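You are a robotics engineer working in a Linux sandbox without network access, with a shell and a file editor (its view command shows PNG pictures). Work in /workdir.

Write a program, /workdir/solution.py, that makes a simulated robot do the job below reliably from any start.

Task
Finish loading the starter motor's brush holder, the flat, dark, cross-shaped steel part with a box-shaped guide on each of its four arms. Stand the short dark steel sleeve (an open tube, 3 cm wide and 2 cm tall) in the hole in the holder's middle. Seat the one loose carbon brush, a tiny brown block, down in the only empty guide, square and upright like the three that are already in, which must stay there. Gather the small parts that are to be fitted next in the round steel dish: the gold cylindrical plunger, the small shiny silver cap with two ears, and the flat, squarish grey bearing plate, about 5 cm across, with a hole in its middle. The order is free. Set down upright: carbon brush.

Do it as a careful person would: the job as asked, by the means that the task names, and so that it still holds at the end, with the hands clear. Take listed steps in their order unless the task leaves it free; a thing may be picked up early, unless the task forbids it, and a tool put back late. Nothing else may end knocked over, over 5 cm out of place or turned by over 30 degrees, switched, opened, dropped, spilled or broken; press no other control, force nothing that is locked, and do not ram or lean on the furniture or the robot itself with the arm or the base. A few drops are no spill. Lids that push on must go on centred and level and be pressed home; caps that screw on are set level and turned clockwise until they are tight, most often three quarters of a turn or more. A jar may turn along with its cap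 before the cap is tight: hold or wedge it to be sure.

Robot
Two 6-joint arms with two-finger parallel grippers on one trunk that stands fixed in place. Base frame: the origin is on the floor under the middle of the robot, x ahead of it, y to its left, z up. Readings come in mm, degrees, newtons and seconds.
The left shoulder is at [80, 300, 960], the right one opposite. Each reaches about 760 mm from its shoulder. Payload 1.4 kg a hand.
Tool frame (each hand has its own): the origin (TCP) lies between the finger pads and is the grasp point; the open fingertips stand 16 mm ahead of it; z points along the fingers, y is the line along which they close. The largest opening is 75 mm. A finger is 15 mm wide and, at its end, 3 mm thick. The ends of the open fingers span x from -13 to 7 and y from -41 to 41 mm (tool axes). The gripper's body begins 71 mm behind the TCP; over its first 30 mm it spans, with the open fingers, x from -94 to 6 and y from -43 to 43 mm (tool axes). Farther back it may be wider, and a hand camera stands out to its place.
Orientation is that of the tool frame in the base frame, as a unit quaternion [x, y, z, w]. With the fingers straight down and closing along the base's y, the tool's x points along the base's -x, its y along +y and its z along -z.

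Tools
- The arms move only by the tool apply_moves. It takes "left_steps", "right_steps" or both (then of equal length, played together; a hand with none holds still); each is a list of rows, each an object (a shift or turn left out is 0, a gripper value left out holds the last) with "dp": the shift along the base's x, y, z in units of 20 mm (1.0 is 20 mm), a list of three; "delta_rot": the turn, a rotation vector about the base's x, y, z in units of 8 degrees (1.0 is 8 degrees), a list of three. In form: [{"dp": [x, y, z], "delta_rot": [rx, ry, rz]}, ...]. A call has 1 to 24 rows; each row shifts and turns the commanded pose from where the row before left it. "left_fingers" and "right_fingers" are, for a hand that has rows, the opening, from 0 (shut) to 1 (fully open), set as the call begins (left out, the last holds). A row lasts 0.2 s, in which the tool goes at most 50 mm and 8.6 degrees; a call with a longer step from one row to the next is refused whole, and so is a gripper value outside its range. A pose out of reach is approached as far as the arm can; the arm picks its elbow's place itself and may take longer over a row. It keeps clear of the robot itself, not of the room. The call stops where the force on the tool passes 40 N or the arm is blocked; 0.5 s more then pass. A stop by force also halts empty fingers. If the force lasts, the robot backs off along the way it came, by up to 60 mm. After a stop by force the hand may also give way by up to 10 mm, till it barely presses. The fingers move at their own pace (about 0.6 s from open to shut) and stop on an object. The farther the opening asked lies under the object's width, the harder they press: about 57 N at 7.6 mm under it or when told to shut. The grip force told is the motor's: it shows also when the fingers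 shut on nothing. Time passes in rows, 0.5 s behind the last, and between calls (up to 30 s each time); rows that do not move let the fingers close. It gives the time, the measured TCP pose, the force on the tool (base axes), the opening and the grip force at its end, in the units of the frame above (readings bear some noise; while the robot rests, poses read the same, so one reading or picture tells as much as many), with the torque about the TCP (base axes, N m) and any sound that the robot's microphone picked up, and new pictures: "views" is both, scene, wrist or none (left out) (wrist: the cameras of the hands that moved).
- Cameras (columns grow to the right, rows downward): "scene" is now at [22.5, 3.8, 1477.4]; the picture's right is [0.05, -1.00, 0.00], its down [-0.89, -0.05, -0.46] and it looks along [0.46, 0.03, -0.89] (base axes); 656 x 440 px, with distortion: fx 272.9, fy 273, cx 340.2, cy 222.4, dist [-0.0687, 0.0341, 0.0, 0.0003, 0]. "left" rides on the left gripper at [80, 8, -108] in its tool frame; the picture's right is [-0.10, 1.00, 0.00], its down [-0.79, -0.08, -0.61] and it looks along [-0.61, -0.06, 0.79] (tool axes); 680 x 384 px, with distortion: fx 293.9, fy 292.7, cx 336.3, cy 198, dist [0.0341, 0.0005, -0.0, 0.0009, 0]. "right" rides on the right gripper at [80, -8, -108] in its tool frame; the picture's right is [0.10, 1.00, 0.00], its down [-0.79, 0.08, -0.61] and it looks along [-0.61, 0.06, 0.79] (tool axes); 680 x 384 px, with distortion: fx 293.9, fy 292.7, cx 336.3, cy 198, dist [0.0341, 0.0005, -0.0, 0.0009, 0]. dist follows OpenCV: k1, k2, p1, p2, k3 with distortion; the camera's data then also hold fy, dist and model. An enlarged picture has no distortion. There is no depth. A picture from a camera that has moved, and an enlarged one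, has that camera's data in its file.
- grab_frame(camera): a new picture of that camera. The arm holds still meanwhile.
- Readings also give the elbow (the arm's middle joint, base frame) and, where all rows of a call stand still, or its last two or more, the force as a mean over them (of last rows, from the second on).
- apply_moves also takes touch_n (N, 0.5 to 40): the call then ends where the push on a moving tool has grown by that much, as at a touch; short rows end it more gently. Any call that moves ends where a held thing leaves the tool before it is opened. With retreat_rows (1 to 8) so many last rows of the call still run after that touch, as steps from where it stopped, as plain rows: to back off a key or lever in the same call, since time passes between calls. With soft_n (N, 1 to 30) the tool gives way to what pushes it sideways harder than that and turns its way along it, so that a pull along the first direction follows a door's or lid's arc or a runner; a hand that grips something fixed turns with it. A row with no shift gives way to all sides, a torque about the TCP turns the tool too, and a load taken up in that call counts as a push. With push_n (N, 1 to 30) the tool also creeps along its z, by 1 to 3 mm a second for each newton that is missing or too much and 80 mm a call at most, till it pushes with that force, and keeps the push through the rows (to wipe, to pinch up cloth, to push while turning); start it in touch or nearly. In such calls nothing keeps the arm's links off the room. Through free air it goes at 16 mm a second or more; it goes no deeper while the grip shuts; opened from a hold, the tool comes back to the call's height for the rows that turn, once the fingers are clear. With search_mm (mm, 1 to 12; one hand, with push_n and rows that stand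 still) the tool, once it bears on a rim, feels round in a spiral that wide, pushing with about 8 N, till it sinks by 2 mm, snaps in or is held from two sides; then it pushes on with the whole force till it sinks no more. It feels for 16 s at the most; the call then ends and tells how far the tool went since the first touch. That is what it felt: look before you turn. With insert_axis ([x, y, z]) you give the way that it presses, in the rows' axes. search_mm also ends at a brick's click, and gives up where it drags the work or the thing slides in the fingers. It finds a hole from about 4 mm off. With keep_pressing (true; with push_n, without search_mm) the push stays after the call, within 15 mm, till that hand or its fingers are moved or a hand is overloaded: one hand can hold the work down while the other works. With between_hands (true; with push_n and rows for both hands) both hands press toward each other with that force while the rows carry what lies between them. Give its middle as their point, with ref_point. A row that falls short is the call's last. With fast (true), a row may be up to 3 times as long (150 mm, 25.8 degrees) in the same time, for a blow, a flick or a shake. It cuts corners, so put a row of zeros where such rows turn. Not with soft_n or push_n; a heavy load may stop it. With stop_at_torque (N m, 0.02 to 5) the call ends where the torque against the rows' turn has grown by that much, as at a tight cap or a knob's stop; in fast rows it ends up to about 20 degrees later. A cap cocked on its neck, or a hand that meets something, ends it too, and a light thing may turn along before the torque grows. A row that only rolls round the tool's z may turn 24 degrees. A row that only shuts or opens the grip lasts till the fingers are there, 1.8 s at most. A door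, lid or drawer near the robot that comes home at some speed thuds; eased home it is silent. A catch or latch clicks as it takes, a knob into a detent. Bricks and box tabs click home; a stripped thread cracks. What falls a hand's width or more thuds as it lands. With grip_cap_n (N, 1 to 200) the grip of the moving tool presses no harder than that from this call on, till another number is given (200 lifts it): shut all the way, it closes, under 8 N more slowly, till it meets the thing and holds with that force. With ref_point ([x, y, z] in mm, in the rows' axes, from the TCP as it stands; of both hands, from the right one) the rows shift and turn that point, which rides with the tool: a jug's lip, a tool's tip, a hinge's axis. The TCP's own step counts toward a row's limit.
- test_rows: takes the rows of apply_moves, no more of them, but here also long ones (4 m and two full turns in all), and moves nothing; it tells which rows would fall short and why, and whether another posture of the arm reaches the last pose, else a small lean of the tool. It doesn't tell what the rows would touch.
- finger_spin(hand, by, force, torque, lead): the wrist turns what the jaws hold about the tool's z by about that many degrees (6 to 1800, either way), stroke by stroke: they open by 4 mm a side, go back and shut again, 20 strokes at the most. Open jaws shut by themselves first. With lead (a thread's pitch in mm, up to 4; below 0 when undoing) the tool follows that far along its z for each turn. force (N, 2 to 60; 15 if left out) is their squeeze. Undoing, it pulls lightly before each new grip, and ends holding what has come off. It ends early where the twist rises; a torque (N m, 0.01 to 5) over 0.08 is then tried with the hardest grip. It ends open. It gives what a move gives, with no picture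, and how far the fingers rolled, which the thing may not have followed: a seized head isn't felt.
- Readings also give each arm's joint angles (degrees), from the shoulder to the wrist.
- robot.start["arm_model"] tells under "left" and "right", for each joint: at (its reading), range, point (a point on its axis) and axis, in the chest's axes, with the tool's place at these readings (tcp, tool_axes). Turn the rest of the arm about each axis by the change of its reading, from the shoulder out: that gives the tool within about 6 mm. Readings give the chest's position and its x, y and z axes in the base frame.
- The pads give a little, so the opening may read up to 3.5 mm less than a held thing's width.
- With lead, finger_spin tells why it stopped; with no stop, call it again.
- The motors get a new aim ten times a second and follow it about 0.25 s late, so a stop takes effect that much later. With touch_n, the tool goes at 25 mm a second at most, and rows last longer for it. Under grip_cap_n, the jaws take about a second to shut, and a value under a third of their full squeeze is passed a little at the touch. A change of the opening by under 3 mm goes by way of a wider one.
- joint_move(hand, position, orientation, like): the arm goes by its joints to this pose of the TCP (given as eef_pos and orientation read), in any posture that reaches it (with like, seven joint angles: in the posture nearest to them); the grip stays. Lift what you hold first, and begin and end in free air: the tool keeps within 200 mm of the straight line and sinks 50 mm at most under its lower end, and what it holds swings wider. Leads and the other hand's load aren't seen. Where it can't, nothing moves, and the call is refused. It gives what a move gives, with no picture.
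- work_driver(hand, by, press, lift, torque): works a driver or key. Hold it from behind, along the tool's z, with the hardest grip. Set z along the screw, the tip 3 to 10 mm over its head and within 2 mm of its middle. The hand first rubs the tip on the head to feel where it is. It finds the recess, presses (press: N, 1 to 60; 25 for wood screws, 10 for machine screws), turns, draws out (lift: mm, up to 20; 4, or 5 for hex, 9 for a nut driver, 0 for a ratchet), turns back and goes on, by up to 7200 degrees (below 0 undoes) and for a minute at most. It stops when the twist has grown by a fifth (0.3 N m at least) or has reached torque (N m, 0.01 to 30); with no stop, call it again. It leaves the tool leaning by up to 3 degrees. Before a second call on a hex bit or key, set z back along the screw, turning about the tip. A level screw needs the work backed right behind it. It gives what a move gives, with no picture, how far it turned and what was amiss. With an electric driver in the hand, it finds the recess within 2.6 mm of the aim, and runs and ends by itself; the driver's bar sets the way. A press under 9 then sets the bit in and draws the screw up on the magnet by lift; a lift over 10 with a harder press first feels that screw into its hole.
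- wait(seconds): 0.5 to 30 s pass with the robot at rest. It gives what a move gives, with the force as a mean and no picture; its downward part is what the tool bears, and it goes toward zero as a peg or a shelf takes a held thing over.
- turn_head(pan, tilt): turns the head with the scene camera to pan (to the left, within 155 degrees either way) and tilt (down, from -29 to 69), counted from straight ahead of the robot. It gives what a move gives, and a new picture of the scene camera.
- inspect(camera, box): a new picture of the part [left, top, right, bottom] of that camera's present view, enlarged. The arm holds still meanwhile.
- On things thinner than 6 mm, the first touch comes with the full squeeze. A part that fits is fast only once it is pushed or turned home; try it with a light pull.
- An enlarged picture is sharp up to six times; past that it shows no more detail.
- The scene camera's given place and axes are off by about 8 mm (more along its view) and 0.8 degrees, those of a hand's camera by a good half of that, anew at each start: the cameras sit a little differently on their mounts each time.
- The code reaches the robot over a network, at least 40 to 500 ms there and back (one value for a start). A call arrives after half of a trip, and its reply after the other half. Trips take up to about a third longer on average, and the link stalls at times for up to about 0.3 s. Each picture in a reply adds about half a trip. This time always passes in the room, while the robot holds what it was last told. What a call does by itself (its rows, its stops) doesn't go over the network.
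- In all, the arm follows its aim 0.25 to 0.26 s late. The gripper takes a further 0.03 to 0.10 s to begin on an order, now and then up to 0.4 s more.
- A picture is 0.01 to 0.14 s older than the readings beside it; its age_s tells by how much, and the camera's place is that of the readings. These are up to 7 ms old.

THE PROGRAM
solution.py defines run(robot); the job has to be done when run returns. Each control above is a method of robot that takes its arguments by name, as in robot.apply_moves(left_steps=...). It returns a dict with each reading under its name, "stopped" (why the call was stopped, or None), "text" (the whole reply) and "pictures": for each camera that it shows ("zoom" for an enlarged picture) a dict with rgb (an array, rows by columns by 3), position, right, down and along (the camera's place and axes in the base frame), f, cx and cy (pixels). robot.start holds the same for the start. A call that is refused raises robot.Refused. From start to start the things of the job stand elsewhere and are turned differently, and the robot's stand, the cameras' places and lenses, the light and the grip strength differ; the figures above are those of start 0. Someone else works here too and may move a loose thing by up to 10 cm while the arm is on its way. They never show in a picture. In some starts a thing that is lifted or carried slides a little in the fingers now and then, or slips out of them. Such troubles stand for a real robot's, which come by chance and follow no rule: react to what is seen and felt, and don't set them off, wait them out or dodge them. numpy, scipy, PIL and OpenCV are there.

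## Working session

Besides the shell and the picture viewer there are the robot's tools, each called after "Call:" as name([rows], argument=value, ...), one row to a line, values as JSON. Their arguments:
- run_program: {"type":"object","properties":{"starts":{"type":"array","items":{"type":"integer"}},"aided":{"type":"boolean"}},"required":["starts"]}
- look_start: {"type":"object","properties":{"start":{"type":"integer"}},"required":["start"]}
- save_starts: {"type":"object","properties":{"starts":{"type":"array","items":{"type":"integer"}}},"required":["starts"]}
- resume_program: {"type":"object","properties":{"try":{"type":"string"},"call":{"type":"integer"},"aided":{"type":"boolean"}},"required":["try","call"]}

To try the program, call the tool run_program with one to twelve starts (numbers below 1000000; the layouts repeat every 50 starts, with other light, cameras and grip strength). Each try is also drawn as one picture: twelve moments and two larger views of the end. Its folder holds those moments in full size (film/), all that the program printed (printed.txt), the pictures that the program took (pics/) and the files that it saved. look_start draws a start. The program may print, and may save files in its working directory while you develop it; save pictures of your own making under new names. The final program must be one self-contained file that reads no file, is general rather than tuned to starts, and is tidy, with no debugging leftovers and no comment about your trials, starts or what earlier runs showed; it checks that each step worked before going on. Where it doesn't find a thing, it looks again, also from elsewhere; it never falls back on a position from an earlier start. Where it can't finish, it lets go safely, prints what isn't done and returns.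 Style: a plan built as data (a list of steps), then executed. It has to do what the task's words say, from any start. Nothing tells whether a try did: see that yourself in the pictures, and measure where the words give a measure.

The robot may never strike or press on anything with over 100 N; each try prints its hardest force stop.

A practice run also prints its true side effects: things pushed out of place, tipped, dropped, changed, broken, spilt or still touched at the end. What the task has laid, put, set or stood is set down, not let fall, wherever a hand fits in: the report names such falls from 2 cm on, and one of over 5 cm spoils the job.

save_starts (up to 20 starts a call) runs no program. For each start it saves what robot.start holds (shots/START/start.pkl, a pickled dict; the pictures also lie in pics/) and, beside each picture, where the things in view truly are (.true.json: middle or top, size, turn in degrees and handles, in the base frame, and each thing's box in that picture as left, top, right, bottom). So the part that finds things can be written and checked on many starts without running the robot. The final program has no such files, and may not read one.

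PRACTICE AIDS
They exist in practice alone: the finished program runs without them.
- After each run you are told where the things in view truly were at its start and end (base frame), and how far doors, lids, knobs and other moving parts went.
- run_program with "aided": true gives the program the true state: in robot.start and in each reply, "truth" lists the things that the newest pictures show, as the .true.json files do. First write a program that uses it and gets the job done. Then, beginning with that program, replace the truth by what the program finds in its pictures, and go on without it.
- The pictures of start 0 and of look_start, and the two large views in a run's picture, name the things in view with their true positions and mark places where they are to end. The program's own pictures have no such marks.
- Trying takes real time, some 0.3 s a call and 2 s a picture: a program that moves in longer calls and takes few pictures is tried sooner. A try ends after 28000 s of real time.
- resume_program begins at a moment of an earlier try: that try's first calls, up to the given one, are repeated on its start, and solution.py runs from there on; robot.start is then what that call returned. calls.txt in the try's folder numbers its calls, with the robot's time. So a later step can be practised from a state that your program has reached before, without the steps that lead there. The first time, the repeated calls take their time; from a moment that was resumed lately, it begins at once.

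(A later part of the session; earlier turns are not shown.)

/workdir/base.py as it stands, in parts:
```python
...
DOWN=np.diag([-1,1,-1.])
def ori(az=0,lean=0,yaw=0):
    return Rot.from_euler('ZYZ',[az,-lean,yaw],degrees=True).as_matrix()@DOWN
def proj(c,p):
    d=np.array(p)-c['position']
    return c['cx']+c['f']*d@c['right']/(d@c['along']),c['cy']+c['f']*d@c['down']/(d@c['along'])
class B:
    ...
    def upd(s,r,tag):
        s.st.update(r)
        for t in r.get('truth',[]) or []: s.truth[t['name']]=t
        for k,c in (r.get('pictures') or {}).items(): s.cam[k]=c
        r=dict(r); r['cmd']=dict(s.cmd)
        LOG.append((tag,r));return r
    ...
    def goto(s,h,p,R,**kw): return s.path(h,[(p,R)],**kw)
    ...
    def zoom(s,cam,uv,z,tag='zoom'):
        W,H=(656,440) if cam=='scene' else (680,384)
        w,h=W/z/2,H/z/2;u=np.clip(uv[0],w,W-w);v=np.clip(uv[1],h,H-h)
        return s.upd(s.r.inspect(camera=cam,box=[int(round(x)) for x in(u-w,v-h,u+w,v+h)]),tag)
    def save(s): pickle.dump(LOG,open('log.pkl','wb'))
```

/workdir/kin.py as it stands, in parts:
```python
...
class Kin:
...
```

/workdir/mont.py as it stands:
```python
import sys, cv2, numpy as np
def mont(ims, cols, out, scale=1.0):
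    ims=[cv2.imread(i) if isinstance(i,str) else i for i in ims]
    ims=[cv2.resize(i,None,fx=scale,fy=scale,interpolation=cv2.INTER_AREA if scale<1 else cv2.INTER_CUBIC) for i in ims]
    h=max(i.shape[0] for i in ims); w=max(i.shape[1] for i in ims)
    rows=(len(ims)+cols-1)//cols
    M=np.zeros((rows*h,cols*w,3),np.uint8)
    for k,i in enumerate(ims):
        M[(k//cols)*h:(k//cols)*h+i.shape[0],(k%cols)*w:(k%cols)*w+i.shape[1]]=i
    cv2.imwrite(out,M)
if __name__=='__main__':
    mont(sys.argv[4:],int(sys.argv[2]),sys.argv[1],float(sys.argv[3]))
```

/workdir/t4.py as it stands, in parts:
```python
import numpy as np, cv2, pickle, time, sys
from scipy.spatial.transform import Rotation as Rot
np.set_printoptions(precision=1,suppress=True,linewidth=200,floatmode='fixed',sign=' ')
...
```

View /workdir/v/m1.png

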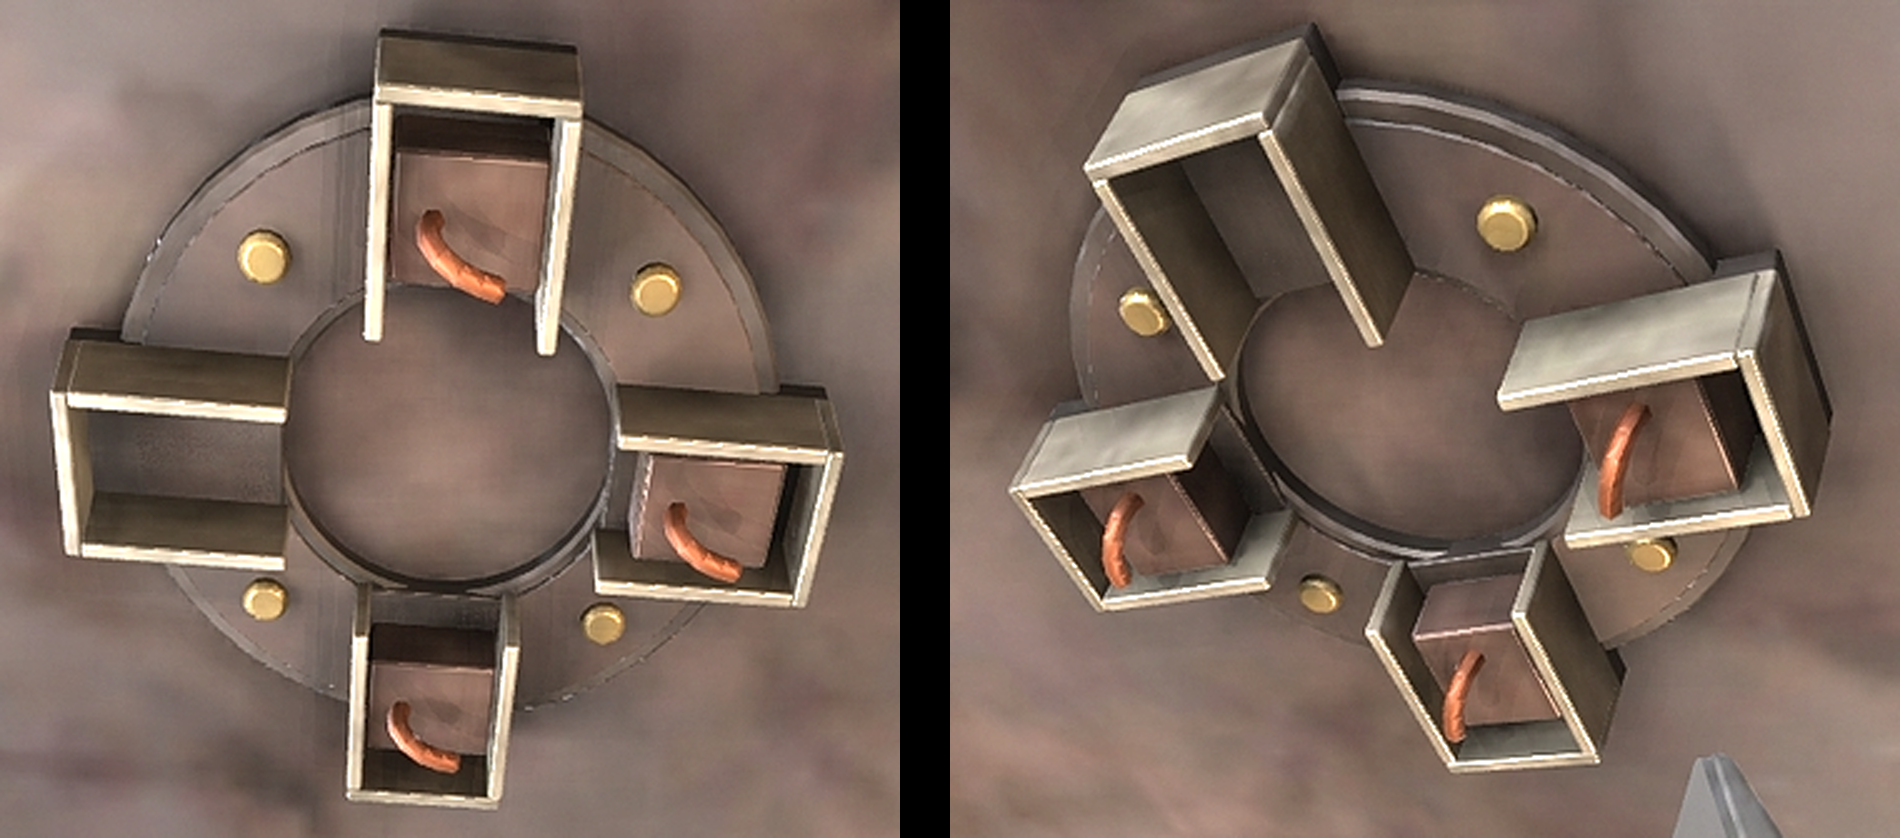

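```bash
cd /workdir
mkdir -p src; cat > src/10_geom.py <<'E'
import time
from dataclasses import dataclass

import cv2
import numpy as np
from scipy.spatial.transform import Rotation

BENCH_Z = 800.0
UP = np.array([0.0, 0.0, 1.0])


# ---------------------------------------------------------------- geometry

def unit(v):
    v = np.asarray(v, float)
    return v / (np.linalg.norm(v, axis=-1, keepdims=True) + 1e-12)


def rot(vec_deg):
    return Rotation.from_rotvec(np.asarray(vec_deg, float), degrees=True).as_matrix()


def rotvec(R):
    return Rotation.from_matrix(R).as_rotvec(degrees=True)


def pose(p=(0, 0, 0), R=np.eye(3)):
    T = np.eye(4)
    T[:3, :3], T[:3, 3] = R, p
    return T


def inv(T):
    return pose(-T[:3, :3].T @ T[:3, 3], T[:3, :3].T)


def apply(T, points):
    return np.asarray(points, float) @ T[:3, :3].T + T[:3, 3]


def shifted(T, by):
    return pose(T[:3, 3] + by, T[:3, :3])


def nudged(T, step):
    """T shifted by step[:3] and turned about its own origin by step[3:], both in outer axes."""
    return pose(T[:3, 3] + step[:3], rot(step[3:]) @ T[:3, :3])


def gap(A, B):
    """The step that nudges B onto A."""
    return np.r_[A[:3, 3] - B[:3, 3], rotvec(A[:3, :3] @ B[:3, :3].T)]


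def on_bench(x, y, yaw=0.0):
    return pose((x, y, BENCH_Z), rot((0, 0, yaw)))


def heading(v):
    return np.degrees(np.arctan2(v[1], v[0]))


def wrap(angle, period=360.0):
    return (angle + period / 2) % period - period / 2


def angle_between(a, b):
    return np.degrees(np.arccos(np.clip(unit(a) @ unit(b), -1, 1)))


def apart(a, b):
    return float(np.hypot(a[0] - b[0], a[1] - b[1]))

E
cat > src/20_view.py <<'E'

# ---------------------------------------------------------------- pictures

class View:
    """An undistorted picture with its camera's pose T."""

    def __init__(self, picture):
        self.K = np.array([[picture["f"], 0, picture["cx"]],
                           [0, picture.get("fy", picture["f"]), picture["cy"]], [0, 0, 1.0]])
        self.rgb = np.ascontiguousarray(picture["rgb"])
        if picture.get("dist") is not None:
            self.rgb = cv2.undistort(self.rgb, self.K, np.asarray(picture["dist"], float))
        axes = np.array([picture["right"], picture["down"], picture["along"]]).T
        self.told = pose(picture["position"], Rotation.from_matrix(axes).as_matrix())
        self.T = self.told
        self.size = self.rgb.shape[1::-1]
        self.log = np.log(self.rgb.astype(np.float32) + 15)
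        self._slopes = {}

    @property
    def eye(self):
        return self.T[:3, 3]

    def project(self, points):
        p = apply(inv(self.T), points) @ self.K.T
        return p[..., :2] / np.maximum(p[..., 2:], 1e-6)

    def inside(self, uv, margin=3):
        return np.all((uv > margin) & (uv < np.array(self.size) - 1 - margin), axis=-1)

    def scale(self, point):
        """Pixels per mm at that point."""
        return self.K[0, 0] / max(apply(inv(self.T), point)[2], 20.0)

    def on_plane(self, uv, z):
        uv = np.asarray(uv, float)
        ray = np.concatenate([uv, np.ones_like(uv[..., :1])], -1) @ np.linalg.inv(self.K).T @ self.T[:3, :3].T
        return self.eye + ray * ((z - self.eye[2]) / np.minimum(ray[..., 2:], -1e-6))

    def plane_map(self, corner, z, mm):
        """Homography from a top view (rows along x, columns along y, mm per pixel) to this picture."""
        grid = np.array([[0, mm, corner[0]], [mm, 0, corner[1]], [0, 0, z], [0, 0, 1.0]])
        return self.K @ (inv(self.T) @ grid)[:3]

    def top_view(self, image, corner, shape, z=BENCH_Z, mm=1.0):
        return cv2.warpPerspective(image, self.plane_map(corner, z, mm), tuple(shape[::-1]),
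                                   flags=cv2.INTER_LINEAR | cv2.WARP_INVERSE_MAP)

    def slopes(self, sigma):
        """Column and row derivatives of the log colours."""
        if sigma not in self._slopes:
            soft = cv2.GaussianBlur(self.log, (0, 0), sigma)
            self._slopes[sigma] = [cv2.Scharr(soft, cv2.CV_32F, *d) / 32 for d in ((1, 0), (0, 1))]
        return self._slopes[sigma]

    def colour(self, points):
        """Mean log colour at those of the points that the picture shows."""
        uv = self.project(np.atleast_2d(points))
        uv = uv[self.inside(uv, 0)]
        return sample(self.log, uv[None])[0].mean(0) if len(uv) else np.full(3, np.nan)


def sample(image, uv):
    uv = uv.astype(np.float32)
    return cv2.remap(image, uv[..., 0], uv[..., 1], cv2.INTER_LINEAR, borderMode=cv2.BORDER_REPLICATE)

E
cat > src/30_shape.py <<'E'

# ---------------------------------------------------------------- wire models

class Shape:
    """The edges of a thing, and convex solids that hide the edges behind them."""

    def __init__(self, spacing):
        self.spacing = spacing
        self.points, self.tangents, self.bright = np.zeros((3, 0, 3))
        self.solids, self.limbs = [], []

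    def _add(self, points, tangents, bright=(0, 0, 0)):
        self.points = np.vstack([self.points, points])
        self.tangents = np.vstack([self.tangents, unit(np.broadcast_to(tangents, points.shape))])
        self.bright = np.vstack([self.bright, np.broadcast_to(bright, points.shape)])

    def _stations(self, length):
        n = max(1, round(length / self.spacing))
        return ((np.arange(n) + 0.5) / n)[:, None]

    def line(self, a, b, bright=(0, 0, 0)):
        """bright points to the edge's brighter side, where that is known."""
        a, b = np.asarray(a, float), np.asarray(b, float)
        self._add(a + self._stations(np.linalg.norm(b - a)) * (b - a), b - a, bright)

    def path(self, corners, closed=False):
        for a, b in zip(corners, list(corners[1:]) + list(corners[:1]) * closed):
            self.line(a, b)

    def ring(self, r, centre, bright=0, span=(0, 360), T=np.eye(4)):
        """A circle about the z of T; bright is 1 if it is brighter outside, -1 if inside."""
        a = np.radians(span[0] + (span[1] - span[0]) * self._stations(np.radians(span[1] - span[0]) * r))
        out = np.c_[np.cos(a), np.sin(a), 0 * a] @ T[:3, :3].T
        self._add(apply(T, centre) + r * out, np.cross(T[:3, 2], out), bright * out)

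    def solid(self, corners):
        self.solids.append(np.unique(ConvexHull(corners).equations.round(5), axis=0))

    def block(self, lo, hi, T=np.eye(4)):
        self.solid(apply(T, list(product(*zip(lo, hi)))))

    def box(self, lo, hi, T=np.eye(4)):
        self.block(lo, hi, T)
        for a, b in combinations(product(*zip(lo, hi)), 2):
            if np.count_nonzero(np.subtract(a, b)) == 1:
                self.line(apply(T, a), apply(T, b))

    def drum(self, r0, z0, r1, z1, T=np.eye(4)):
        """A solid of revolution about the z of T; its outline counts as an edge."""
        a = np.radians(np.arange(0, 360, 15))
        self.solid(apply(T, np.vstack([np.c_[r * np.cos(a), r * np.sin(a), z + 0 * a] for r, z in ((r0, z0), (r1, z1))])))
        self.limbs.append((r0, z0, r1, z1, T))

    def outline(self, eye):
        """The edges with the outlines of the drums, hidden or not, from an eye in the thing's frame."""
        parts = [(self.points, self.tangents, self.bright)]
        for r0, z0, r1, z1, T in self.limbs:
            e = apply(inv(T), eye)
            reach = (r0 + (r1 - r0) * (e[2] - z0) / (z1 - z0)) / max(np.hypot(*e[:2]), 1e-6)
            for side in (-1, 1) if abs(reach) < 0.9 else ():
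                a = np.arctan2(e[1], e[0]) + side * np.arccos(reach)
                lo, hi = apply(T, [(r * np.cos(a), r * np.sin(a), z) for r, z in ((r0, z0), (r1, z1))])
                points = lo + self._stations(abs(z1 - z0)) * (hi - lo)
                parts.append((points, np.broadcast_to(unit(hi - lo), points.shape), 0 * points))
        return [np.vstack(column) for column in zip(*parts)]

    def hides(self, points, eye, margin=-0.2):
        """Which points have a solid, grown by margin, between them and the eye."""
        hidden = np.zeros(len(points), bool)
        for planes in self.solids:
            start = points @ planes[:, :3].T + planes[:, 3] - margin
            rate = (eye - points) @ planes[:, :3].T
            t = -start / np.where(np.abs(rate) < 1e-9, 1e-9, rate)
            enter = np.where(rate <= -1e-9, t, 0).max(1)
            hidden |= np.maximum(enter, 0) < np.where(rate > -1e-9, t, 1).min(1)
        return hidden

    def seen(self, T, eye, others=()):
        """Places, directions and bright sides of the visible edges, with the thing at T."""
        local = apply(inv(T), eye)
        points, tangents, bright = self.outline(local)
        keep = ~self.hides(points, local)
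        points = apply(T, points)
        for shape, at in others:
            keep &= ~shape.hides(apply(inv(at), points), apply(inv(at), eye), 0.4)
        return points[keep], tangents[keep] @ T[:3, :3].T, bright[keep] @ T[:3, :3].T

E
cat > src/40_fit.py <<'E'

# ---------------------------------------------------------------- fitting models to pictures

EDGE_SLOPE = 0.035      # change of log brightness per pixel at which an edge counts half


def edge_offsets(view, points, tangents, bright, reach):
    """For each edge point, the picture's best edge within reach mm across it.

    Gives which points are in view, their normals, the offsets (pixels) and the edges' quality (0 to 1)."""
    uv = view.project(points)
    along = view.project(points + 0.05 * tangents) - uv
    scale = view.scale(points.mean(0))
    keep = view.inside(uv) & (np.linalg.norm(along, axis=1) > 0.012 * scale)
    if not keep.any():
        return keep, np.zeros((0, 2)), np.zeros(0), np.zeros(0)
    uv, along = uv[keep], unit(along[keep])
    normal = along @ np.array([[0, 1.0], [-1, 0]])
    sign = np.sign(np.sum((view.project(points[keep] + 0.05 * bright[keep]) - uv) * normal, 1).round(4))

    width = max(reach * scale, 1.5)
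    steps = np.arange(-np.ceil(2 * width) - 1, np.ceil(2 * width) + 2) / 2
    line = uv[:, None] + steps[:, None] * normal[:, None]
    spread = np.linspace(-1, 1, 5) * np.clip(0.5 * scale, 1, 5)
    du, dv = [np.mean([sample(g, line + s * along[:, None]) for s in spread], 0) for g in view.slopes(0.8)]
    across = du * normal[:, None, :1] + dv * normal[:, None, 1:]
    lengthwise = du * along[:, None, :1] + dv * along[:, None, 1:]
    power, stray = (across ** 2).mean(2), (lengthwise ** 2).mean(2)
    quality = power / (power + 6 * stray + EDGE_SLOPE ** 2)
    quality *= np.where(sign[:, None] * across.mean(2) < 0, 0.2, 1)
    peak = (power[:, 1:-1] >= power[:, :-2]) & (power[:, 1:-1] > power[:, 2:])
    merit = quality[:, 1:-1] * peak
    best = (merit * power[:, 1:-1] ** 0.1 * np.exp(-(steps[1:-1] / width) ** 2)).argmax(1)
    rows = np.arange(len(uv))
    a, b, c = (np.sqrt(power[rows, best + k]) for k in range(3))
    between = np.clip(0.5 * (a - c) / np.minimum(a - 2 * b + c, -1e-9), -0.5, 0.5)
    return keep, normal, steps[best + 1] + between / 2, merit[rows, best]


def pixel_rates(view, points, normal, pivot):
    """How far each point moves along its normal per mm and degree of a nudge about the pivot."""
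    local = apply(inv(view.T), points)
    n = normal * np.diag(view.K)[:2]
    push = np.c_[n, -np.sum(n * local[:, :2], 1) / local[:, 2]] / local[:, 2:] @ view.T[:3, :3].T
    return np.c_[push, np.radians(np.cross(points - pivot, push))]


@dataclass
class Fit:
    T: np.ndarray
    score: float        # share of the visible edges that the picture bears out
    shown: float        # length of the visible edges, mm

    @property
    def p(self):
        return self.T[:3, 3]

    @property
    def yaw(self):
        return heading(self.T[:3, 0])


def fit_shape(view, shape, T, slack, reaches, others=(), prior=None, axes=np.eye(3)):
    """Moves the shape from T onto the picture's edges, looking as far as each of reaches (mm) in turn.

    slack tells how far (mm, degrees) it is likely to lie from the prior, along and about the axes."""
    prior = T if prior is None else prior
    frame = np.kron(np.eye(2), axes)
    stiffness = frame @ np.diag(np.asarray(slack, float) ** -2) @ frame.T
    score = shown = 0.0
    for reach in reaches:
        points, tangents, bright = shape.seen(T, view.eye, others)
        if len(points) < 8:
            return Fit(T, 0.0, 0.0)
        keep, normal, offset, quality = edge_offsets(view, points, tangents, bright, reach)
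        if keep.sum() < 8:
            return Fit(T, 0.0, 0.0)
        scale = view.scale(T[:3, 3])
        rates = pixel_rates(view, points[keep], normal, T[:3, 3])
        width = max(0.4 * reach * scale, 0.7)
        step, pull = np.zeros(6), stiffness @ gap(prior, T)
        for _ in range(4):
            weight = quality / (1 + ((offset - rates @ step) / width) ** 2) ** 2 / (3 * width) ** 2
            step = np.linalg.solve(rates.T * weight @ rates + stiffness, rates.T * weight @ offset + pull)
        T = nudged(T, step)
        tolerance = max(0.25 * scale, 0.9)
        score = float(np.mean(quality * np.exp(-0.5 * ((offset - rates @ step) / tolerance) ** 2)))
        shown = keep.sum() * shape.spacing
    return Fit(T, score, shown)

E
cat > src/45_map.py <<'E'

# ---------------------------------------------------------------- the bench's own pattern as a map

class BenchMap:
    """A top view of the bench's mottling, by which a hand camera finds its true pose."""
    CORNER, SHAPE, PATCH = np.array([200, -620]), (580, 1240), 16

    def __init__(self, views):
        total, self.cover = np.zeros(self.SHAPE + (2,), np.float32), np.zeros(self.SHAPE, np.float32)
        for view in views:
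            pattern, known = self.pattern(view, np.ones(view.size[::-1], np.uint8))
            total += pattern
            self.cover += known
        self.image = total / np.maximum(self.cover, 1)[..., None]

    def pattern(self, view, mask):
        """Local contrast in brightness and hue, seen from above, and where it is known."""
        known = cv2.erode(view.top_view(mask, self.CORNER, self.SHAPE), np.ones((3, 3))).astype(np.float32)
        top = view.top_view(cv2.GaussianBlur(view.log, (0, 0), 0.7), self.CORNER, self.SHAPE)
        top = np.dstack([top.mean(2), 2 * (top[..., 0] - top[..., 2])]) * known[..., None]
        fine, wide = (cv2.GaussianBlur(top, (0, 0), s) / (cv2.GaussianBlur(known, (0, 0), s)[..., None] + 1e-4)
                      for s in (1.5, 6))
        return np.tanh((fine - wide) / 0.06) * known[..., None], known

    def matches(self, view, mask, reach):
        """Bench points, and the pixels at which the view shows them."""
        pattern, known = self.pattern(view, mask)
        half, edge = self.PATCH, self.PATCH + reach
        whole = cv2.erode(known * np.minimum(self.cover, 1), np.ones((2 * half + 1,) * 2))
        spots = np.argwhere(whole[edge:-edge:10, edge:-edge:10] > 0) * 10 + edge
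        to_picture = view.plane_map(self.CORNER, BENCH_Z, 1.0)
        points, pixels = [], []
        for i, j in spots[np.linspace(0, len(spots) - 1, min(len(spots), 300)).astype(int)]:
            match = cv2.matchTemplate(self.image[i - edge:i + edge + 1, j - edge:j + edge + 1],
                                      pattern[i - half:i + half + 1, j - half:j + half + 1], cv2.TM_CCORR_NORMED)
            _, best, _, (b, a) = cv2.minMaxLoc(match)
            if best > 0.4 and 0 < a < 2 * reach and 0 < b < 2 * reach:
                fine = [0.5 * (lo - hi) / min(lo - 2 * best + hi, -1e-6)
                        for lo, hi in (match[a - 1:a + 2:2, b], match[a, b - 1:b + 2:2])]
                points.append([*(self.CORNER + (i + a - reach, j + b - reach) + fine), BENCH_Z])
                u = to_picture @ (j, i, 1)
                pixels.append(u[:2] / u[2])
        return np.array(points), np.array(pixels)

    def locate(self, view, mask, reach):
        """Corrects view.T, which may be off by reach mm on the bench. False if the pattern isn't found."""
        guess = view.T
        for reach, tolerance in ((reach, 3.0), (6, 1.2), (3, 0.8)):
            points, pixels = self.matches(view, mask, reach)
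            good = cv2.findHomography(pixels, points[:, :2], cv2.RANSAC, tolerance)[1] if len(points) >= 15 else None
            if good is None or good.sum() < 15:
                view.T = guess
                return False
            good, start = good.ravel() > 0, inv(view.T)
            _, r, t = cv2.solvePnP(points[good], pixels[good], view.K, None, cv2.Rodrigues(start[:3, :3])[0],
                                   start[:3, 3:].copy(), useExtrinsicGuess=True)
            view.T = inv(pose(t.ravel(), cv2.Rodrigues(r)[0]))
        self.last = points[good], pixels[good]
        return True

E
sed -i 's/^from dataclasses import dataclass/from dataclasses import dataclass\nfrom itertools import combinations, product/; s/^from scipy.spatial.transform/from scipy.spatial import ConvexHull\nfrom scipy.spatial.transform/' src/10_geom.py
cat > e4.py <<'E'
def run(robot):
    b=B(robot);h='right';k=Kin(robot.start['arm_model'][h])
    b.goto('left',[250,480,1000],DOWN)
    b.goto('right',[250,-480,1000],DOWN)
    b.upd(robot.turn_head(pan=0,tilt=55),'head')
    c=b.cam['scene']
    for x,ys in((390,(-375,-125,125,375)),(590,(-400,-133,133,400))):
        for y in ys: b.zoom('scene',proj(c,[x,y,800]),4.5 if x<400 else 5,'zs')
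    def camc(h):
        r=b.upd(robot.grab_frame(camera=h),'frame');return r['pictures'][h]
    def view(h,name,az,lean,yaw,up,z,back=0):
        p=np.array(b.truth[name]['centre']);R=ori(az,lean,yaw)
        b.goto(h,p+[0,0,up]-R[:,0]*back,R)
        c=camc(h);b.zoom(h,proj(c,p),z,tag=f'{name}')
    b.goto(h,[400,-20,900],ori(0,0,0),fingers=0)
    b.goto('left',[380,130,960],ori(-70,40,0))
    c=camc('left');b.zoom('left',proj(c,b.pose(h)[0]),3,'side')
    b.goto(h,[400,-20,900],ori(0,0,0),fingers=1)
    b.goto(h,[400,-20,900],ori(0,0,70),fingers=.16)
    c=camc('left');b.zoom('left',proj(c,b.pose(h)[0]),3,'side')
    b.goto('left',[250,480,1000],DOWN)
    for h,s in(('right',-1),('left',1)):
        b.goto(h,[400,250*s,900],ori(0,10,0))
        for w in (0,.3,1):
            b.path(h,[b.cmd[h]]*4,fingers=w);c=camc(h);p,R=b.pose(h)
            if w<1:b.zoom(h,proj(c,p+R[:,2]*8),5,'fw')
            else:b.zoom(h,proj(c,p+R[:,2]*8),2.8,'fw')
    h='right'
    n='brush holder'
    view(h,n,0,25,0,40,2.5,10);view(h,n,20,25,40,50,2.5,10);view(h,n,20,20,-70,50,2.5,10)
    b.goto(h,[420,-200,900],ori(0,15,0))
    n='worn carbon brush'
    view(h,n,0,25,0,35,6);view(h,n,0,35,50,35,6);view(h,n,0,25,-70,35,6)
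    b.goto(h,[420,-200,900],ori(0,15,0))
    n='keeper sleeve'
    view(h,n,30,20,0,50,4);view(h,n,30,40,0,50,4)
    b.goto(h,[420,-100,900],ori(0,15,0))
    n='shaft cap'
    view(h,n,20,35,0,50,4);view(h,n,20,35,-60,50,4)
    b.goto(h,[420,-100,900],ori(0,15,0))
    b.goto('right',[250,-480,1000],DOWN);h='left'
    b.goto(h,[380,300,920],ori(0,15,0))
    n='bearing plate'
    view(h,n,0,15,0,60,3,15);view(h,n,0,30,80,45,3,15);view(h,n,0,30,-80,45,3,15)
    b.goto(h,[400,200,920],ori(0,15,0))
    n='solenoid plunger'
    view(h,n,-30,20,0,60,2.5,15);view(h,n,-30,30,80,60,2.5,15)
    b.goto(h,[400,200,920],ori(0,15,0))
    view(h,'steel parts dish',-20,35,0,100,1.2,40)
    b.save()
E
cat base.py kin.py e4.py > solution.py
```

```text
(no output)
```

Call:
run_program(starts=[5,18,28], aided=true)

```text
start 5: the program ran to its end; ended at 110 s after 96 calls; force stops 0; side effects: none; picture: runs/007_start5/film.png
truly, at the start (base frame, mm): keeper sleeve middle [330.0, -40.0, 809.0], turned -110.0 degrees; bore of the brush holder top [470.0, -150.0, 800.0], turned -90.0 degrees; worn carbon brush middle [355.0, -339.0, 807.0], turned -4.0 degrees; right brush guide top [470.0, -176.0, 803.0], turned -90.0 degrees; solenoid plunger middle [355.0, 127.0, 809.0], turned -97.0 degrees; dish top [514.0, 2.0, 814.0], turned -180.0 degrees; shaft cap middle [549.0, -155.0, 807.0], turned -136.0 degrees; bearing plate middle [401.0, 248.0, 804.0], turned 175.0 degrees; steel parts dish middle [514.0, 2.0, 821.0], turned -180.0 degrees; carbon brush middle [445.0, -150.0, 810.0], turned -90.0 degrees; carbon brush middle [470.0, -124.0, 810.0], turned -90.0 degrees; brush holder middle [470.0, -150.0, 806.0], turned -90.0 degrees; carbon brush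 middle [496.0, -150.0, 810.0], turned -90.0 degrees
truly, at the end (base frame, mm): keeper sleeve middle [330.0, -40.0, 809.0], turned -110.0 degrees; bore of the brush holder top [470.0, -150.0, 800.0], turned -90.0 degrees; worn carbon brush middle [355.0, -339.0, 807.0], turned -4.0 degrees; right brush guide top [470.0, -176.0, 803.0], turned -90.0 degrees; solenoid plunger middle [355.0, 127.0, 809.0], turned -97.0 degrees; dish top [514.0, 2.0, 814.0], turned -180.0 degrees; shaft cap middle [549.0, -155.0, 807.0], turned -136.0 degrees; steel parts dish middle [514.0, 2.0, 821.0], turned -180.0 degrees; carbon brush middle [470.0, -124.0, 810.0], turned -90.0 degrees; taped carton middle [705.0, 13.0, 818.0], turned -89.0 degrees; carbon brush middle [496.0, -150.0, 810.0], turned -90.0 degrees; brush holder middle [470.0, -150.0, 806.0], turned -90.0 degrees; carbon brush middle [445.0, -150.0, 810.0], turned -90.0 degrees; starter armature middle [741.0, -110.0, 834.0], turned -131.0 degrees; shift fork middle [767.0, -89.0, 868.0], turned to -0.0 degrees (shut 0.0, open 22.0); centre plate middle [757.0, -91.0, 839.0], turned to 0.0 degrees (shut 0.0, open 360.0)
truly, parts that move: spring coil slides from 0 (shut) to 5 (open) mm: 0 at the start, 0 to 0 on the way, 0 at the end; centre plate turns from 0 (shut) to 360 (open) degrees: 0 at the start, 0 to 0 on the way, 0 at the end; tester switch turns from -18 (shut) to 18 (open) degrees: -17.9 at the start, -17.9 to -17.9 on the way, -17.9 at the end; shift fork turns from 0 (shut) to 22 (open) degrees: -0 at the start, -0 to -0 on the way, -0 at the end

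start 18: the program ran to its end; ended at 113 s after 96 calls; force stops 0; side effects: none; picture: runs/007_start18/film.png
truly, at the start (base frame, mm): keeper sleeve middle [413.0, -26.0, 809.0], turned -71.0 degrees; bore of the brush holder top [520.0, -100.0, 800.0], turned -90.0 degrees; worn carbon brush middle [531.0, -265.0, 807.0], turned 68.0 degrees; right brush guide top [520.0, -126.0, 803.0], turned -90.0 degrees; solenoid plunger middle [455.0, 169.0, 809.0], turned -84.0 degrees; dish top [570.0, 100.0, 814.0], turned -90.0 degrees; shaft cap middle [623.0, -135.0, 807.0], turned 18.0 degrees; bearing plate middle [510.0, 353.0, 804.0], turned -17.0 degrees; steel parts dish middle [570.0, 100.0, 821.0], turned -90.0 degrees; carbon brush middle [495.0, -100.0, 810.0], turned -90.0 degrees; brush holder middle [520.0, -100.0, 806.0], turned -90.0 degrees; carbon brush middle [546.0, -100.0, 810.0], turned -90.0 degrees; carbon brush middle [520.0, -74.0, 810.0], turned -90.0 degrees; scrap of emery cloth middle [712.0, -165.0, 806.0], its own corners [[696.0, -122.0, 805.0], [692.0, -207.0, 807.0], [729.0, -208.0, 806.0], [732.0, -124.0, 807.0]], 94% lying open; tester switch middle [718.0, 532.0, 824.0], turned to -17.9 degrees (shut -18.0, open 18.0); spotted rag middle [804.0, 190.0, 807.0], its own corners [[702.0, 300.0, 801.0], [703.0, 93.0, 801.0], [902.0, 102.0, 801.0], [911.0, 278.0, 801.0]], 74% lying open
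truly, at the end (base frame, mm): keeper sleeve middle [413.0, -26.0, 809.0], turned -71.0 degrees; bore of the brush holder top [520.0, -100.0, 800.0], turned -90.0 degrees; right brush guide top [520.0, -126.0, 803.0], turned -90.0 degrees; solenoid plunger middle [455.0, 169.0, 809.0], turned -84.0 degrees; dish top [570.0, 100.0, 814.0], turned -90.0 degrees; shaft cap middle [623.0, -135.0, 807.0], turned 18.0 degrees; steel parts dish middle [570.0, 100.0, 821.0], turned -90.0 degrees; taped carton middle [755.0, 63.0, 818.0], turned -89.0 degrees; carbon brush middle [520.0, -74.0, 810.0], turned -90.0 degrees; carbon brush middle [546.0, -100.0, 810.0], turned -90.0 degrees; brush holder middle [520.0, -100.0, 806.0], turned -90.0 degrees; carbon brush middle [495.0, -100.0, 810.0], turned -90.0 degrees; shift fork middle [817.0, -38.0, 868.0], turned to -0.0 degrees (shut 0.0, open 22.0); spotted rag middle [804.0, 190.0, 807.0], its own corners [[702.0, 300.0, 801.0], [703.0, 93.0, 801.0], [902.0, 102.0, 801.0], [911.0, 278.0, 801.0]], 74% lying open; centre plate middle [807.0, -41.0, 839.0], turned to 0.0 degrees (shut 0.0, open 360.0); starter armature middle [791.0, -60.0, 834.0], turned -131.0 degrees
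truly, parts that move: tester switch turns from -18 (shut) to 18 (open) degrees: -17.9 at the start, -17.9 to -17.9 on the way, -17.9 at the end; centre plate turns from 0 (shut) to 360 (open) degrees: 0 at the start, 0 to 0 on the way, 0 at the end; spring coil slides from 0 (shut) to 5 (open) mm: 0 at the start, 0 to 0 on the way, 0 at the end; growler switch turns from -18 (shut) to 18 (open) degrees: -17.9 at the start, -17.9 to -17.9 on the way, -17.9 at the end; shift fork turns from 0 (shut) to 22 (open) degrees: -0 at the start, -0 to -0 on the way, -0 at the end; drive pinion slides from 0 (shut) to 15 (open) mm: -0 at the start, -0 to -0 on the way, -0 at the end

start 28: the program ran to its end; ended at 97 s after 96 calls; force stops 0; side effects: none; picture: runs/007_start28/film.png
truly, at the start (base frame, mm): keeper sleeve middle [445.0, -61.0, 809.0], turned -80.0 degrees; bore of the brush holder top [520.0, -100.0, 800.0], turned -90.0 degrees; worn carbon brush middle [407.0, -263.0, 807.0], turned 36.0 degrees; right brush guide top [520.0, -126.0, 803.0], turned -90.0 degrees; solenoid plunger middle [420.0, 94.0, 809.0], turned 77.0 degrees; dish top [570.0, 100.0, 814.0], turned -90.0 degrees; shaft cap middle [633.0, -68.0, 807.0], turned 11.0 degrees; bearing plate middle [406.0, 218.0, 804.0], turned 57.0 degrees; steel parts dish middle [570.0, 100.0, 821.0], turned -90.0 degrees; carbon brush middle [495.0, -100.0, 810.0], turned -90.0 degrees; brush holder middle [520.0, -100.0, 806.0], turned -90.0 degrees; carbon brush middle [520.0, -75.0, 810.0], turned -90.0 degrees; carbon brush middle [546.0, -100.0, 810.0], turned -90.0 degrees
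truly, at the end (base frame, mm): keeper sleeve middle [445.0, -61.0, 809.0], turned -80.0 degrees; bore of the brush holder top [520.0, -100.0, 800.0], turned -90.0 degrees; worn carbon brush middle [407.0, -263.0, 807.0], turned 36.0 degrees; right brush guide top [520.0, -126.0, 803.0], turned -90.0 degrees; solenoid plunger middle [420.0, 94.0, 809.0], turned 77.0 degrees; dish top [570.0, 100.0, 814.0], turned -90.0 degrees; shaft cap middle [633.0, -68.0, 807.0], turned 11.0 degrees; bearing plate middle [406.0, 218.0, 804.0], turned 57.0 degrees; steel parts dish middle [570.0, 100.0, 821.0], turned -90.0 degrees; taped carton middle [755.0, 63.0, 818.0], turned -89.0 degrees; carbon brush middle [546.0, -100.0, 810.0], turned -90.0 degrees; brush holder middle [520.0, -100.0, 806.0], turned -90.0 degrees; shift fork middle [817.0, -39.0, 868.0], turned to -0.0 degrees (shut 0.0, open 22.0); centre plate middle [807.0, -41.0, 839.0], turned to 0.0 degrees (shut 0.0, open 360.0); spotted rag middle [804.0, 190.0, 807.0], its own corners [[702.0, 300.0, 801.0], [703.0, 93.0, 801.0], [902.0, 102.0, 801.0], [911.0, 278.0, 801.0]], 74% lying open; starter armature middle [791.0, -60.0, 834.0], turned -131.0 degrees
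truly, parts that move: centre plate turns from 0 (shut) to 360 (open) degrees: 0 at the start, 0 to 0 on the way, 0 at the end; spring coil slides from 0 (shut) to 5 (open) mm: 0 at the start, 0 to 0 on the way, 0 at the end; tester switch turns from -18 (shut) to 18 (open) degrees: -17.9 at the start, -17.9 to -17.9 on the way, -17.9 at the end; shift fork turns from 0 (shut) to 22 (open) degrees: -0 at the start, -0 to -0 on the way, -0 at the end
```

```bash
cd /workdir
cat > dev.py <<'E'
import glob,pickle,os
for _f in sorted(glob.glob('/workdir/src/*.py')): exec(compile(open(_f).read(),_f,'exec'))
from mont import mont
np.set_printoptions(precision=2,suppress=True,linewidth=200,floatmode='fixed',sign=' ')
def draw(view,items,z=2,crop=None,gain=1.4):
    im=cv2.resize(cv2.convertScaleAbs(view.rgb[...,::-1],alpha=gain),None,fx=z,fy=z,interpolation=cv2.INTER_CUBIC);allp=[]
    for it,col in zip(items,[(0,255,0),(0,255,255),(255,255,0),(255,0,255),(0,0,255),(255,128,0)]*3):
        P=it[0].seen(it[1],view.eye,it[2] if len(it)>2 else ())[0]
        if not len(P):continue
        uv=(view.project(P)+.5)*z-.5;allp.append(uv)
        for u,v in uv:
            if abs(u)<1e4 and abs(v)<1e4: cv2.circle(im,(int(u*16),int(v*16)),12,col,-1,cv2.LINE_AA,4)
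    if crop:
        c=np.vstack(allp);c=(c.min(0)+c.max(0))/2
        im=cv2.getRectSubPix(im,crop,(float(c[0]),float(c[1])))
    return im
E
cat > mkds.py <<'E'
from dev import *
DS=[]
for d in ['006_start0','007_start5','007_start18','007_start28']:
    L=pickle.load(open(f'runs/{d}/log.pkl','rb'))
    Lm=L if d[:3]!='006' else pickle.load(open('runs/003_start0/log.pkl','rb'))
    M=BenchMap([View(r['pictures']['zoom']) for t,r in Lm if t=='zs'])
    st={};truth={}
    for n,(tag,r) in enumerate(L):
        st.update(r)
        for t in r.get('truth') or []:truth[t['name']]=t
        if tag=='frame':
            h=list(r['pictures'])[0]
            if h=='scene':continue
            v=View(r['pictures'][h]);mask=np.zeros(v.size[::-1],np.uint8);mask[5:175,8:-8]=1
            t=time.time();ok=M.locate(v,mask,30);E=v.T@inv(v.told)
            tool=pose(st[h+'_eef_pos'],Rotation.from_quat(st[h+'_orientation']).as_matrix())
            print(d,n,h[0],ok,len(M.last[0]),gap(E@tool,tool),round(time.time()-t,1)) if d[-2:]=='18' or not ok else 0
        elif 'zoom' in (r.get('pictures') or {}) and tag not in('zs','fs'):
            DS.append(dict(run=d,tag=tag,pic=r['pictures']['zoom'],E=E,ok=ok,hand=h,tool=tool,truth=truth.get(tag),width=st[h+'_gripper_width'],q=st[h+'_joint angles'],st={k:v for k,v in st.items() if k!='pictures'}))
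pickle.dump(DS,open('ds.pkl','wb'))
E
python3 mkds.py; f=($(ls runs/007_start18/pics/*zoom.png)); python3 mont.py v/m1.png 2 1.4 ${f[@]:8:2} ${f[@]:10:3} ${f[15]}
```

```text
006_start0 51 r False 83 [ 0.00  0.00  0.00  0.00  0.00  0.00] 0.9Traceback (most recent call last):
  File "/workdir/mkds.py", line 17, in <module>
    print(d,n,h[0],ok,len(M.last[0]),gap(E@tool,tool),round(time.time()-t,1)) if d[-2:]=='18' or not ok else 0
                          ^^^^^^
AttributeError: 'BenchMap' object has no attribute 'last'
```

View /workdir/v/m1.png

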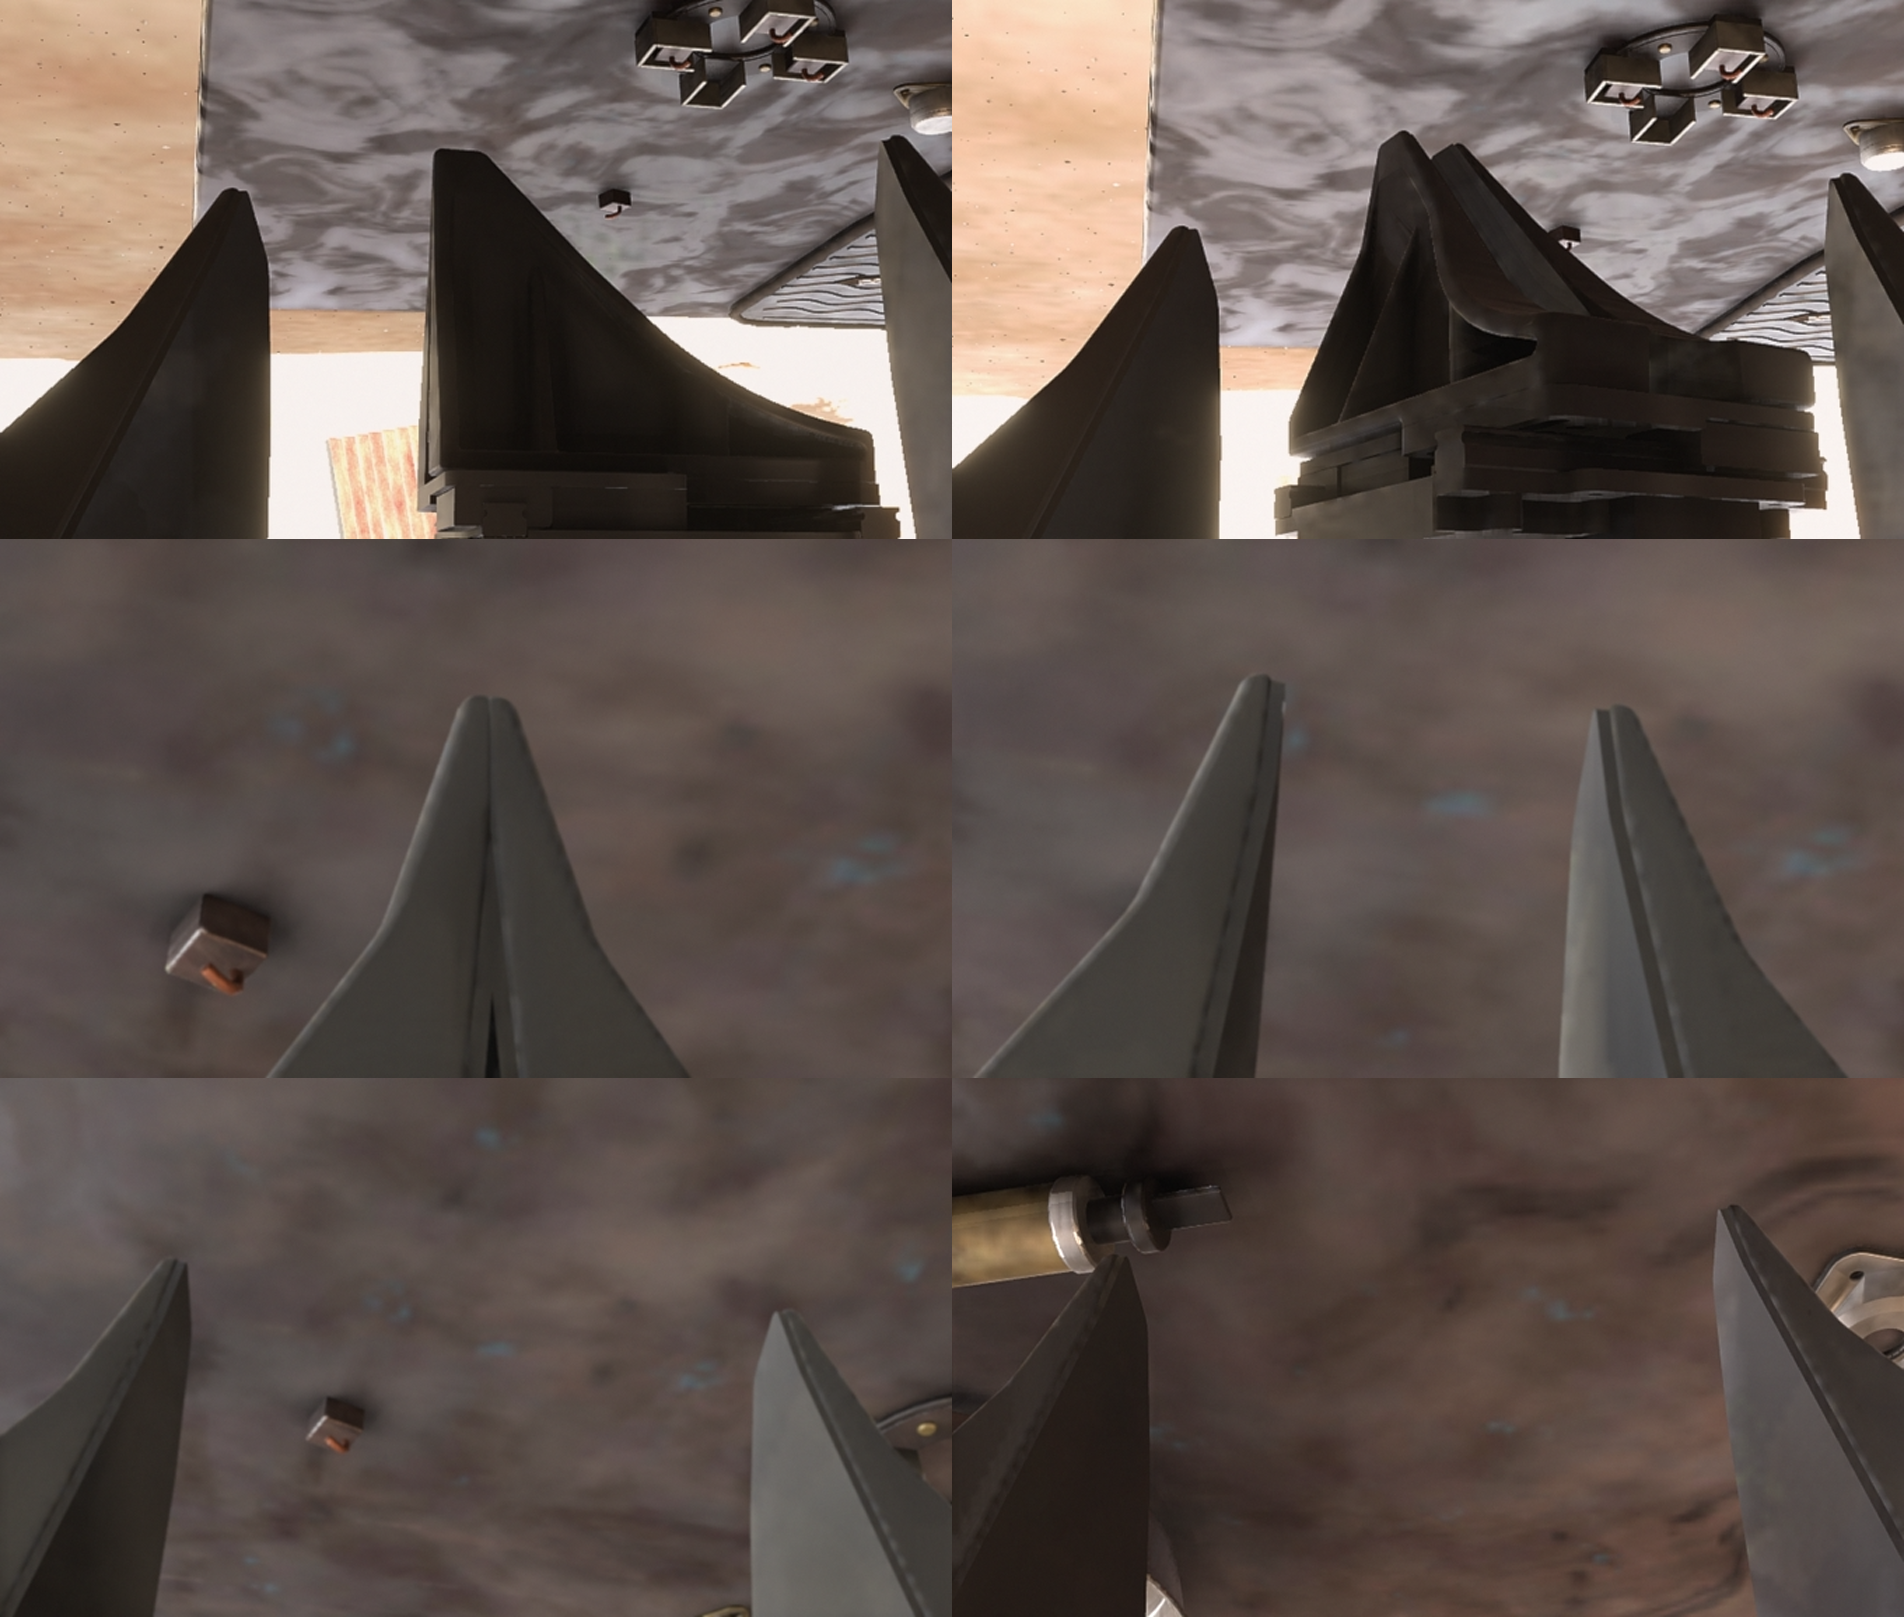

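```bash
cd /workdir
sed -i 's/len(M.last\[0\])/len(M.last[0]) if ok else 0/' mkds.py; python3 mkds.py
```

```text
006_start0 51 r False 0 [ 0.00  0.00  0.00  0.00  0.00  0.00] 0.9
007_start5 14 l False 0 [ 0.00  0.00  0.00 -0.00  0.00  0.00] 0.5
007_start5 18 l False 0 [ 0.00 -0.00  0.00 -0.00  0.00 -0.00] 0.5
007_start18 14 l False 0 [ 0.00  0.00  0.00  0.00 -0.00  0.00] 0.4
007_start18 18 l False 0 [ 0.00  0.00 -0.00 -0.00 -0.00  0.00] 0.5
007_start18 23 r True 200 [ 3.83 -8.46  8.51 -0.46 -3.38  4.98] 1.0
007_start18 26 r True 185 [ 4.29 -8.79  8.19 -0.54 -3.35  4.92] 1.0
007_start18 29 r True 189 [ 3.98 -8.94  8.35 -0.41 -3.39  5.03] 1.0
007_start18 33 l True 187 [ 2.86 -2.95  8.49 -1.15 -1.86  2.22] 1.0
007_start18 36 l True 190 [ 2.55 -2.92  8.97 -1.24 -1.86  2.15] 1.0
007_start18 39 l True 183 [ 2.67 -2.84  9.07 -1.23 -1.75  2.16] 1.0
007_start18 42 r True 139 [ 1.94 -5.55  6.89 -0.79 -2.78  4.72] 0.9
007_start18 45 r True 80 [ 6.38 -7.24  9.47 -0.40 -2.87  4.64] 0.9
007_start18 48 r True 148 [ 0.10 -1.57  6.00 -1.24 -3.74  4.78] 0.9
007_start18 52 r True 105 [ 4.22 -9.83  8.85 -1.83 -3.24  4.72] 0.8
007_start18 55 r True 52 [  6.23 -10.01  12.04  -2.04  -2.57   4.17] 0.8
007_start18 58 r True 89 [ 1.44 -1.99  9.32 -2.43 -2.89  4.52] 0.8
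007_start18 62 r True 133 [ 1.75 -3.41  5.64  0.22 -3.27  4.53] 0.9
007_start18 65 r True 99 [-0.77 -4.97  8.30 -0.79 -3.92  4.08] 1.0
007_start18 69 r True 118 [ 3.85 -8.11  8.64 -1.61 -3.50  4.85] 1.0
007_start18 72 r True 95 [-1.13 -3.56  8.34 -2.45 -3.53  4.13] 0.7
007_start18 78 l True 201 [ 2.22 -3.73  7.83 -1.04 -1.70  2.14] 0.9
007_start18 81 l True 235 [-2.65 -0.62  8.36 -1.31 -1.36  1.50] 0.9
007_start18 84 l True 174 [-3.18 -5.05  9.45 -1.96 -1.42  1.66] 0.9
007_start18 88 l True 135 [ 3.11 -2.21  9.54 -1.33 -1.38  2.06] 1.1
007_start18 91 l True 23 [ 2.49 -2.14  5.54  2.59 -0.21  4.77] 1.0
007_start18 95 l False 0 [ 0.00 -0.00  0.00 -0.00  0.00 -0.00] 1.0
007_start28 14 l False 0 [ 0.00  0.00 -0.00  0.00  0.00  0.00] 0.4
007_start28 18 l False 0 [ 0.00  0.00  0.00 -0.00 -0.00 -0.00] 0.4
007_start28 55 r False 0 [ 0.00 -0.00  0.00  0.00  0.00 -0.00] 0.7
007_start28 95 l False 0 [-0.00  0.00  0.00  0.00  0.00  0.00] 0.6
```

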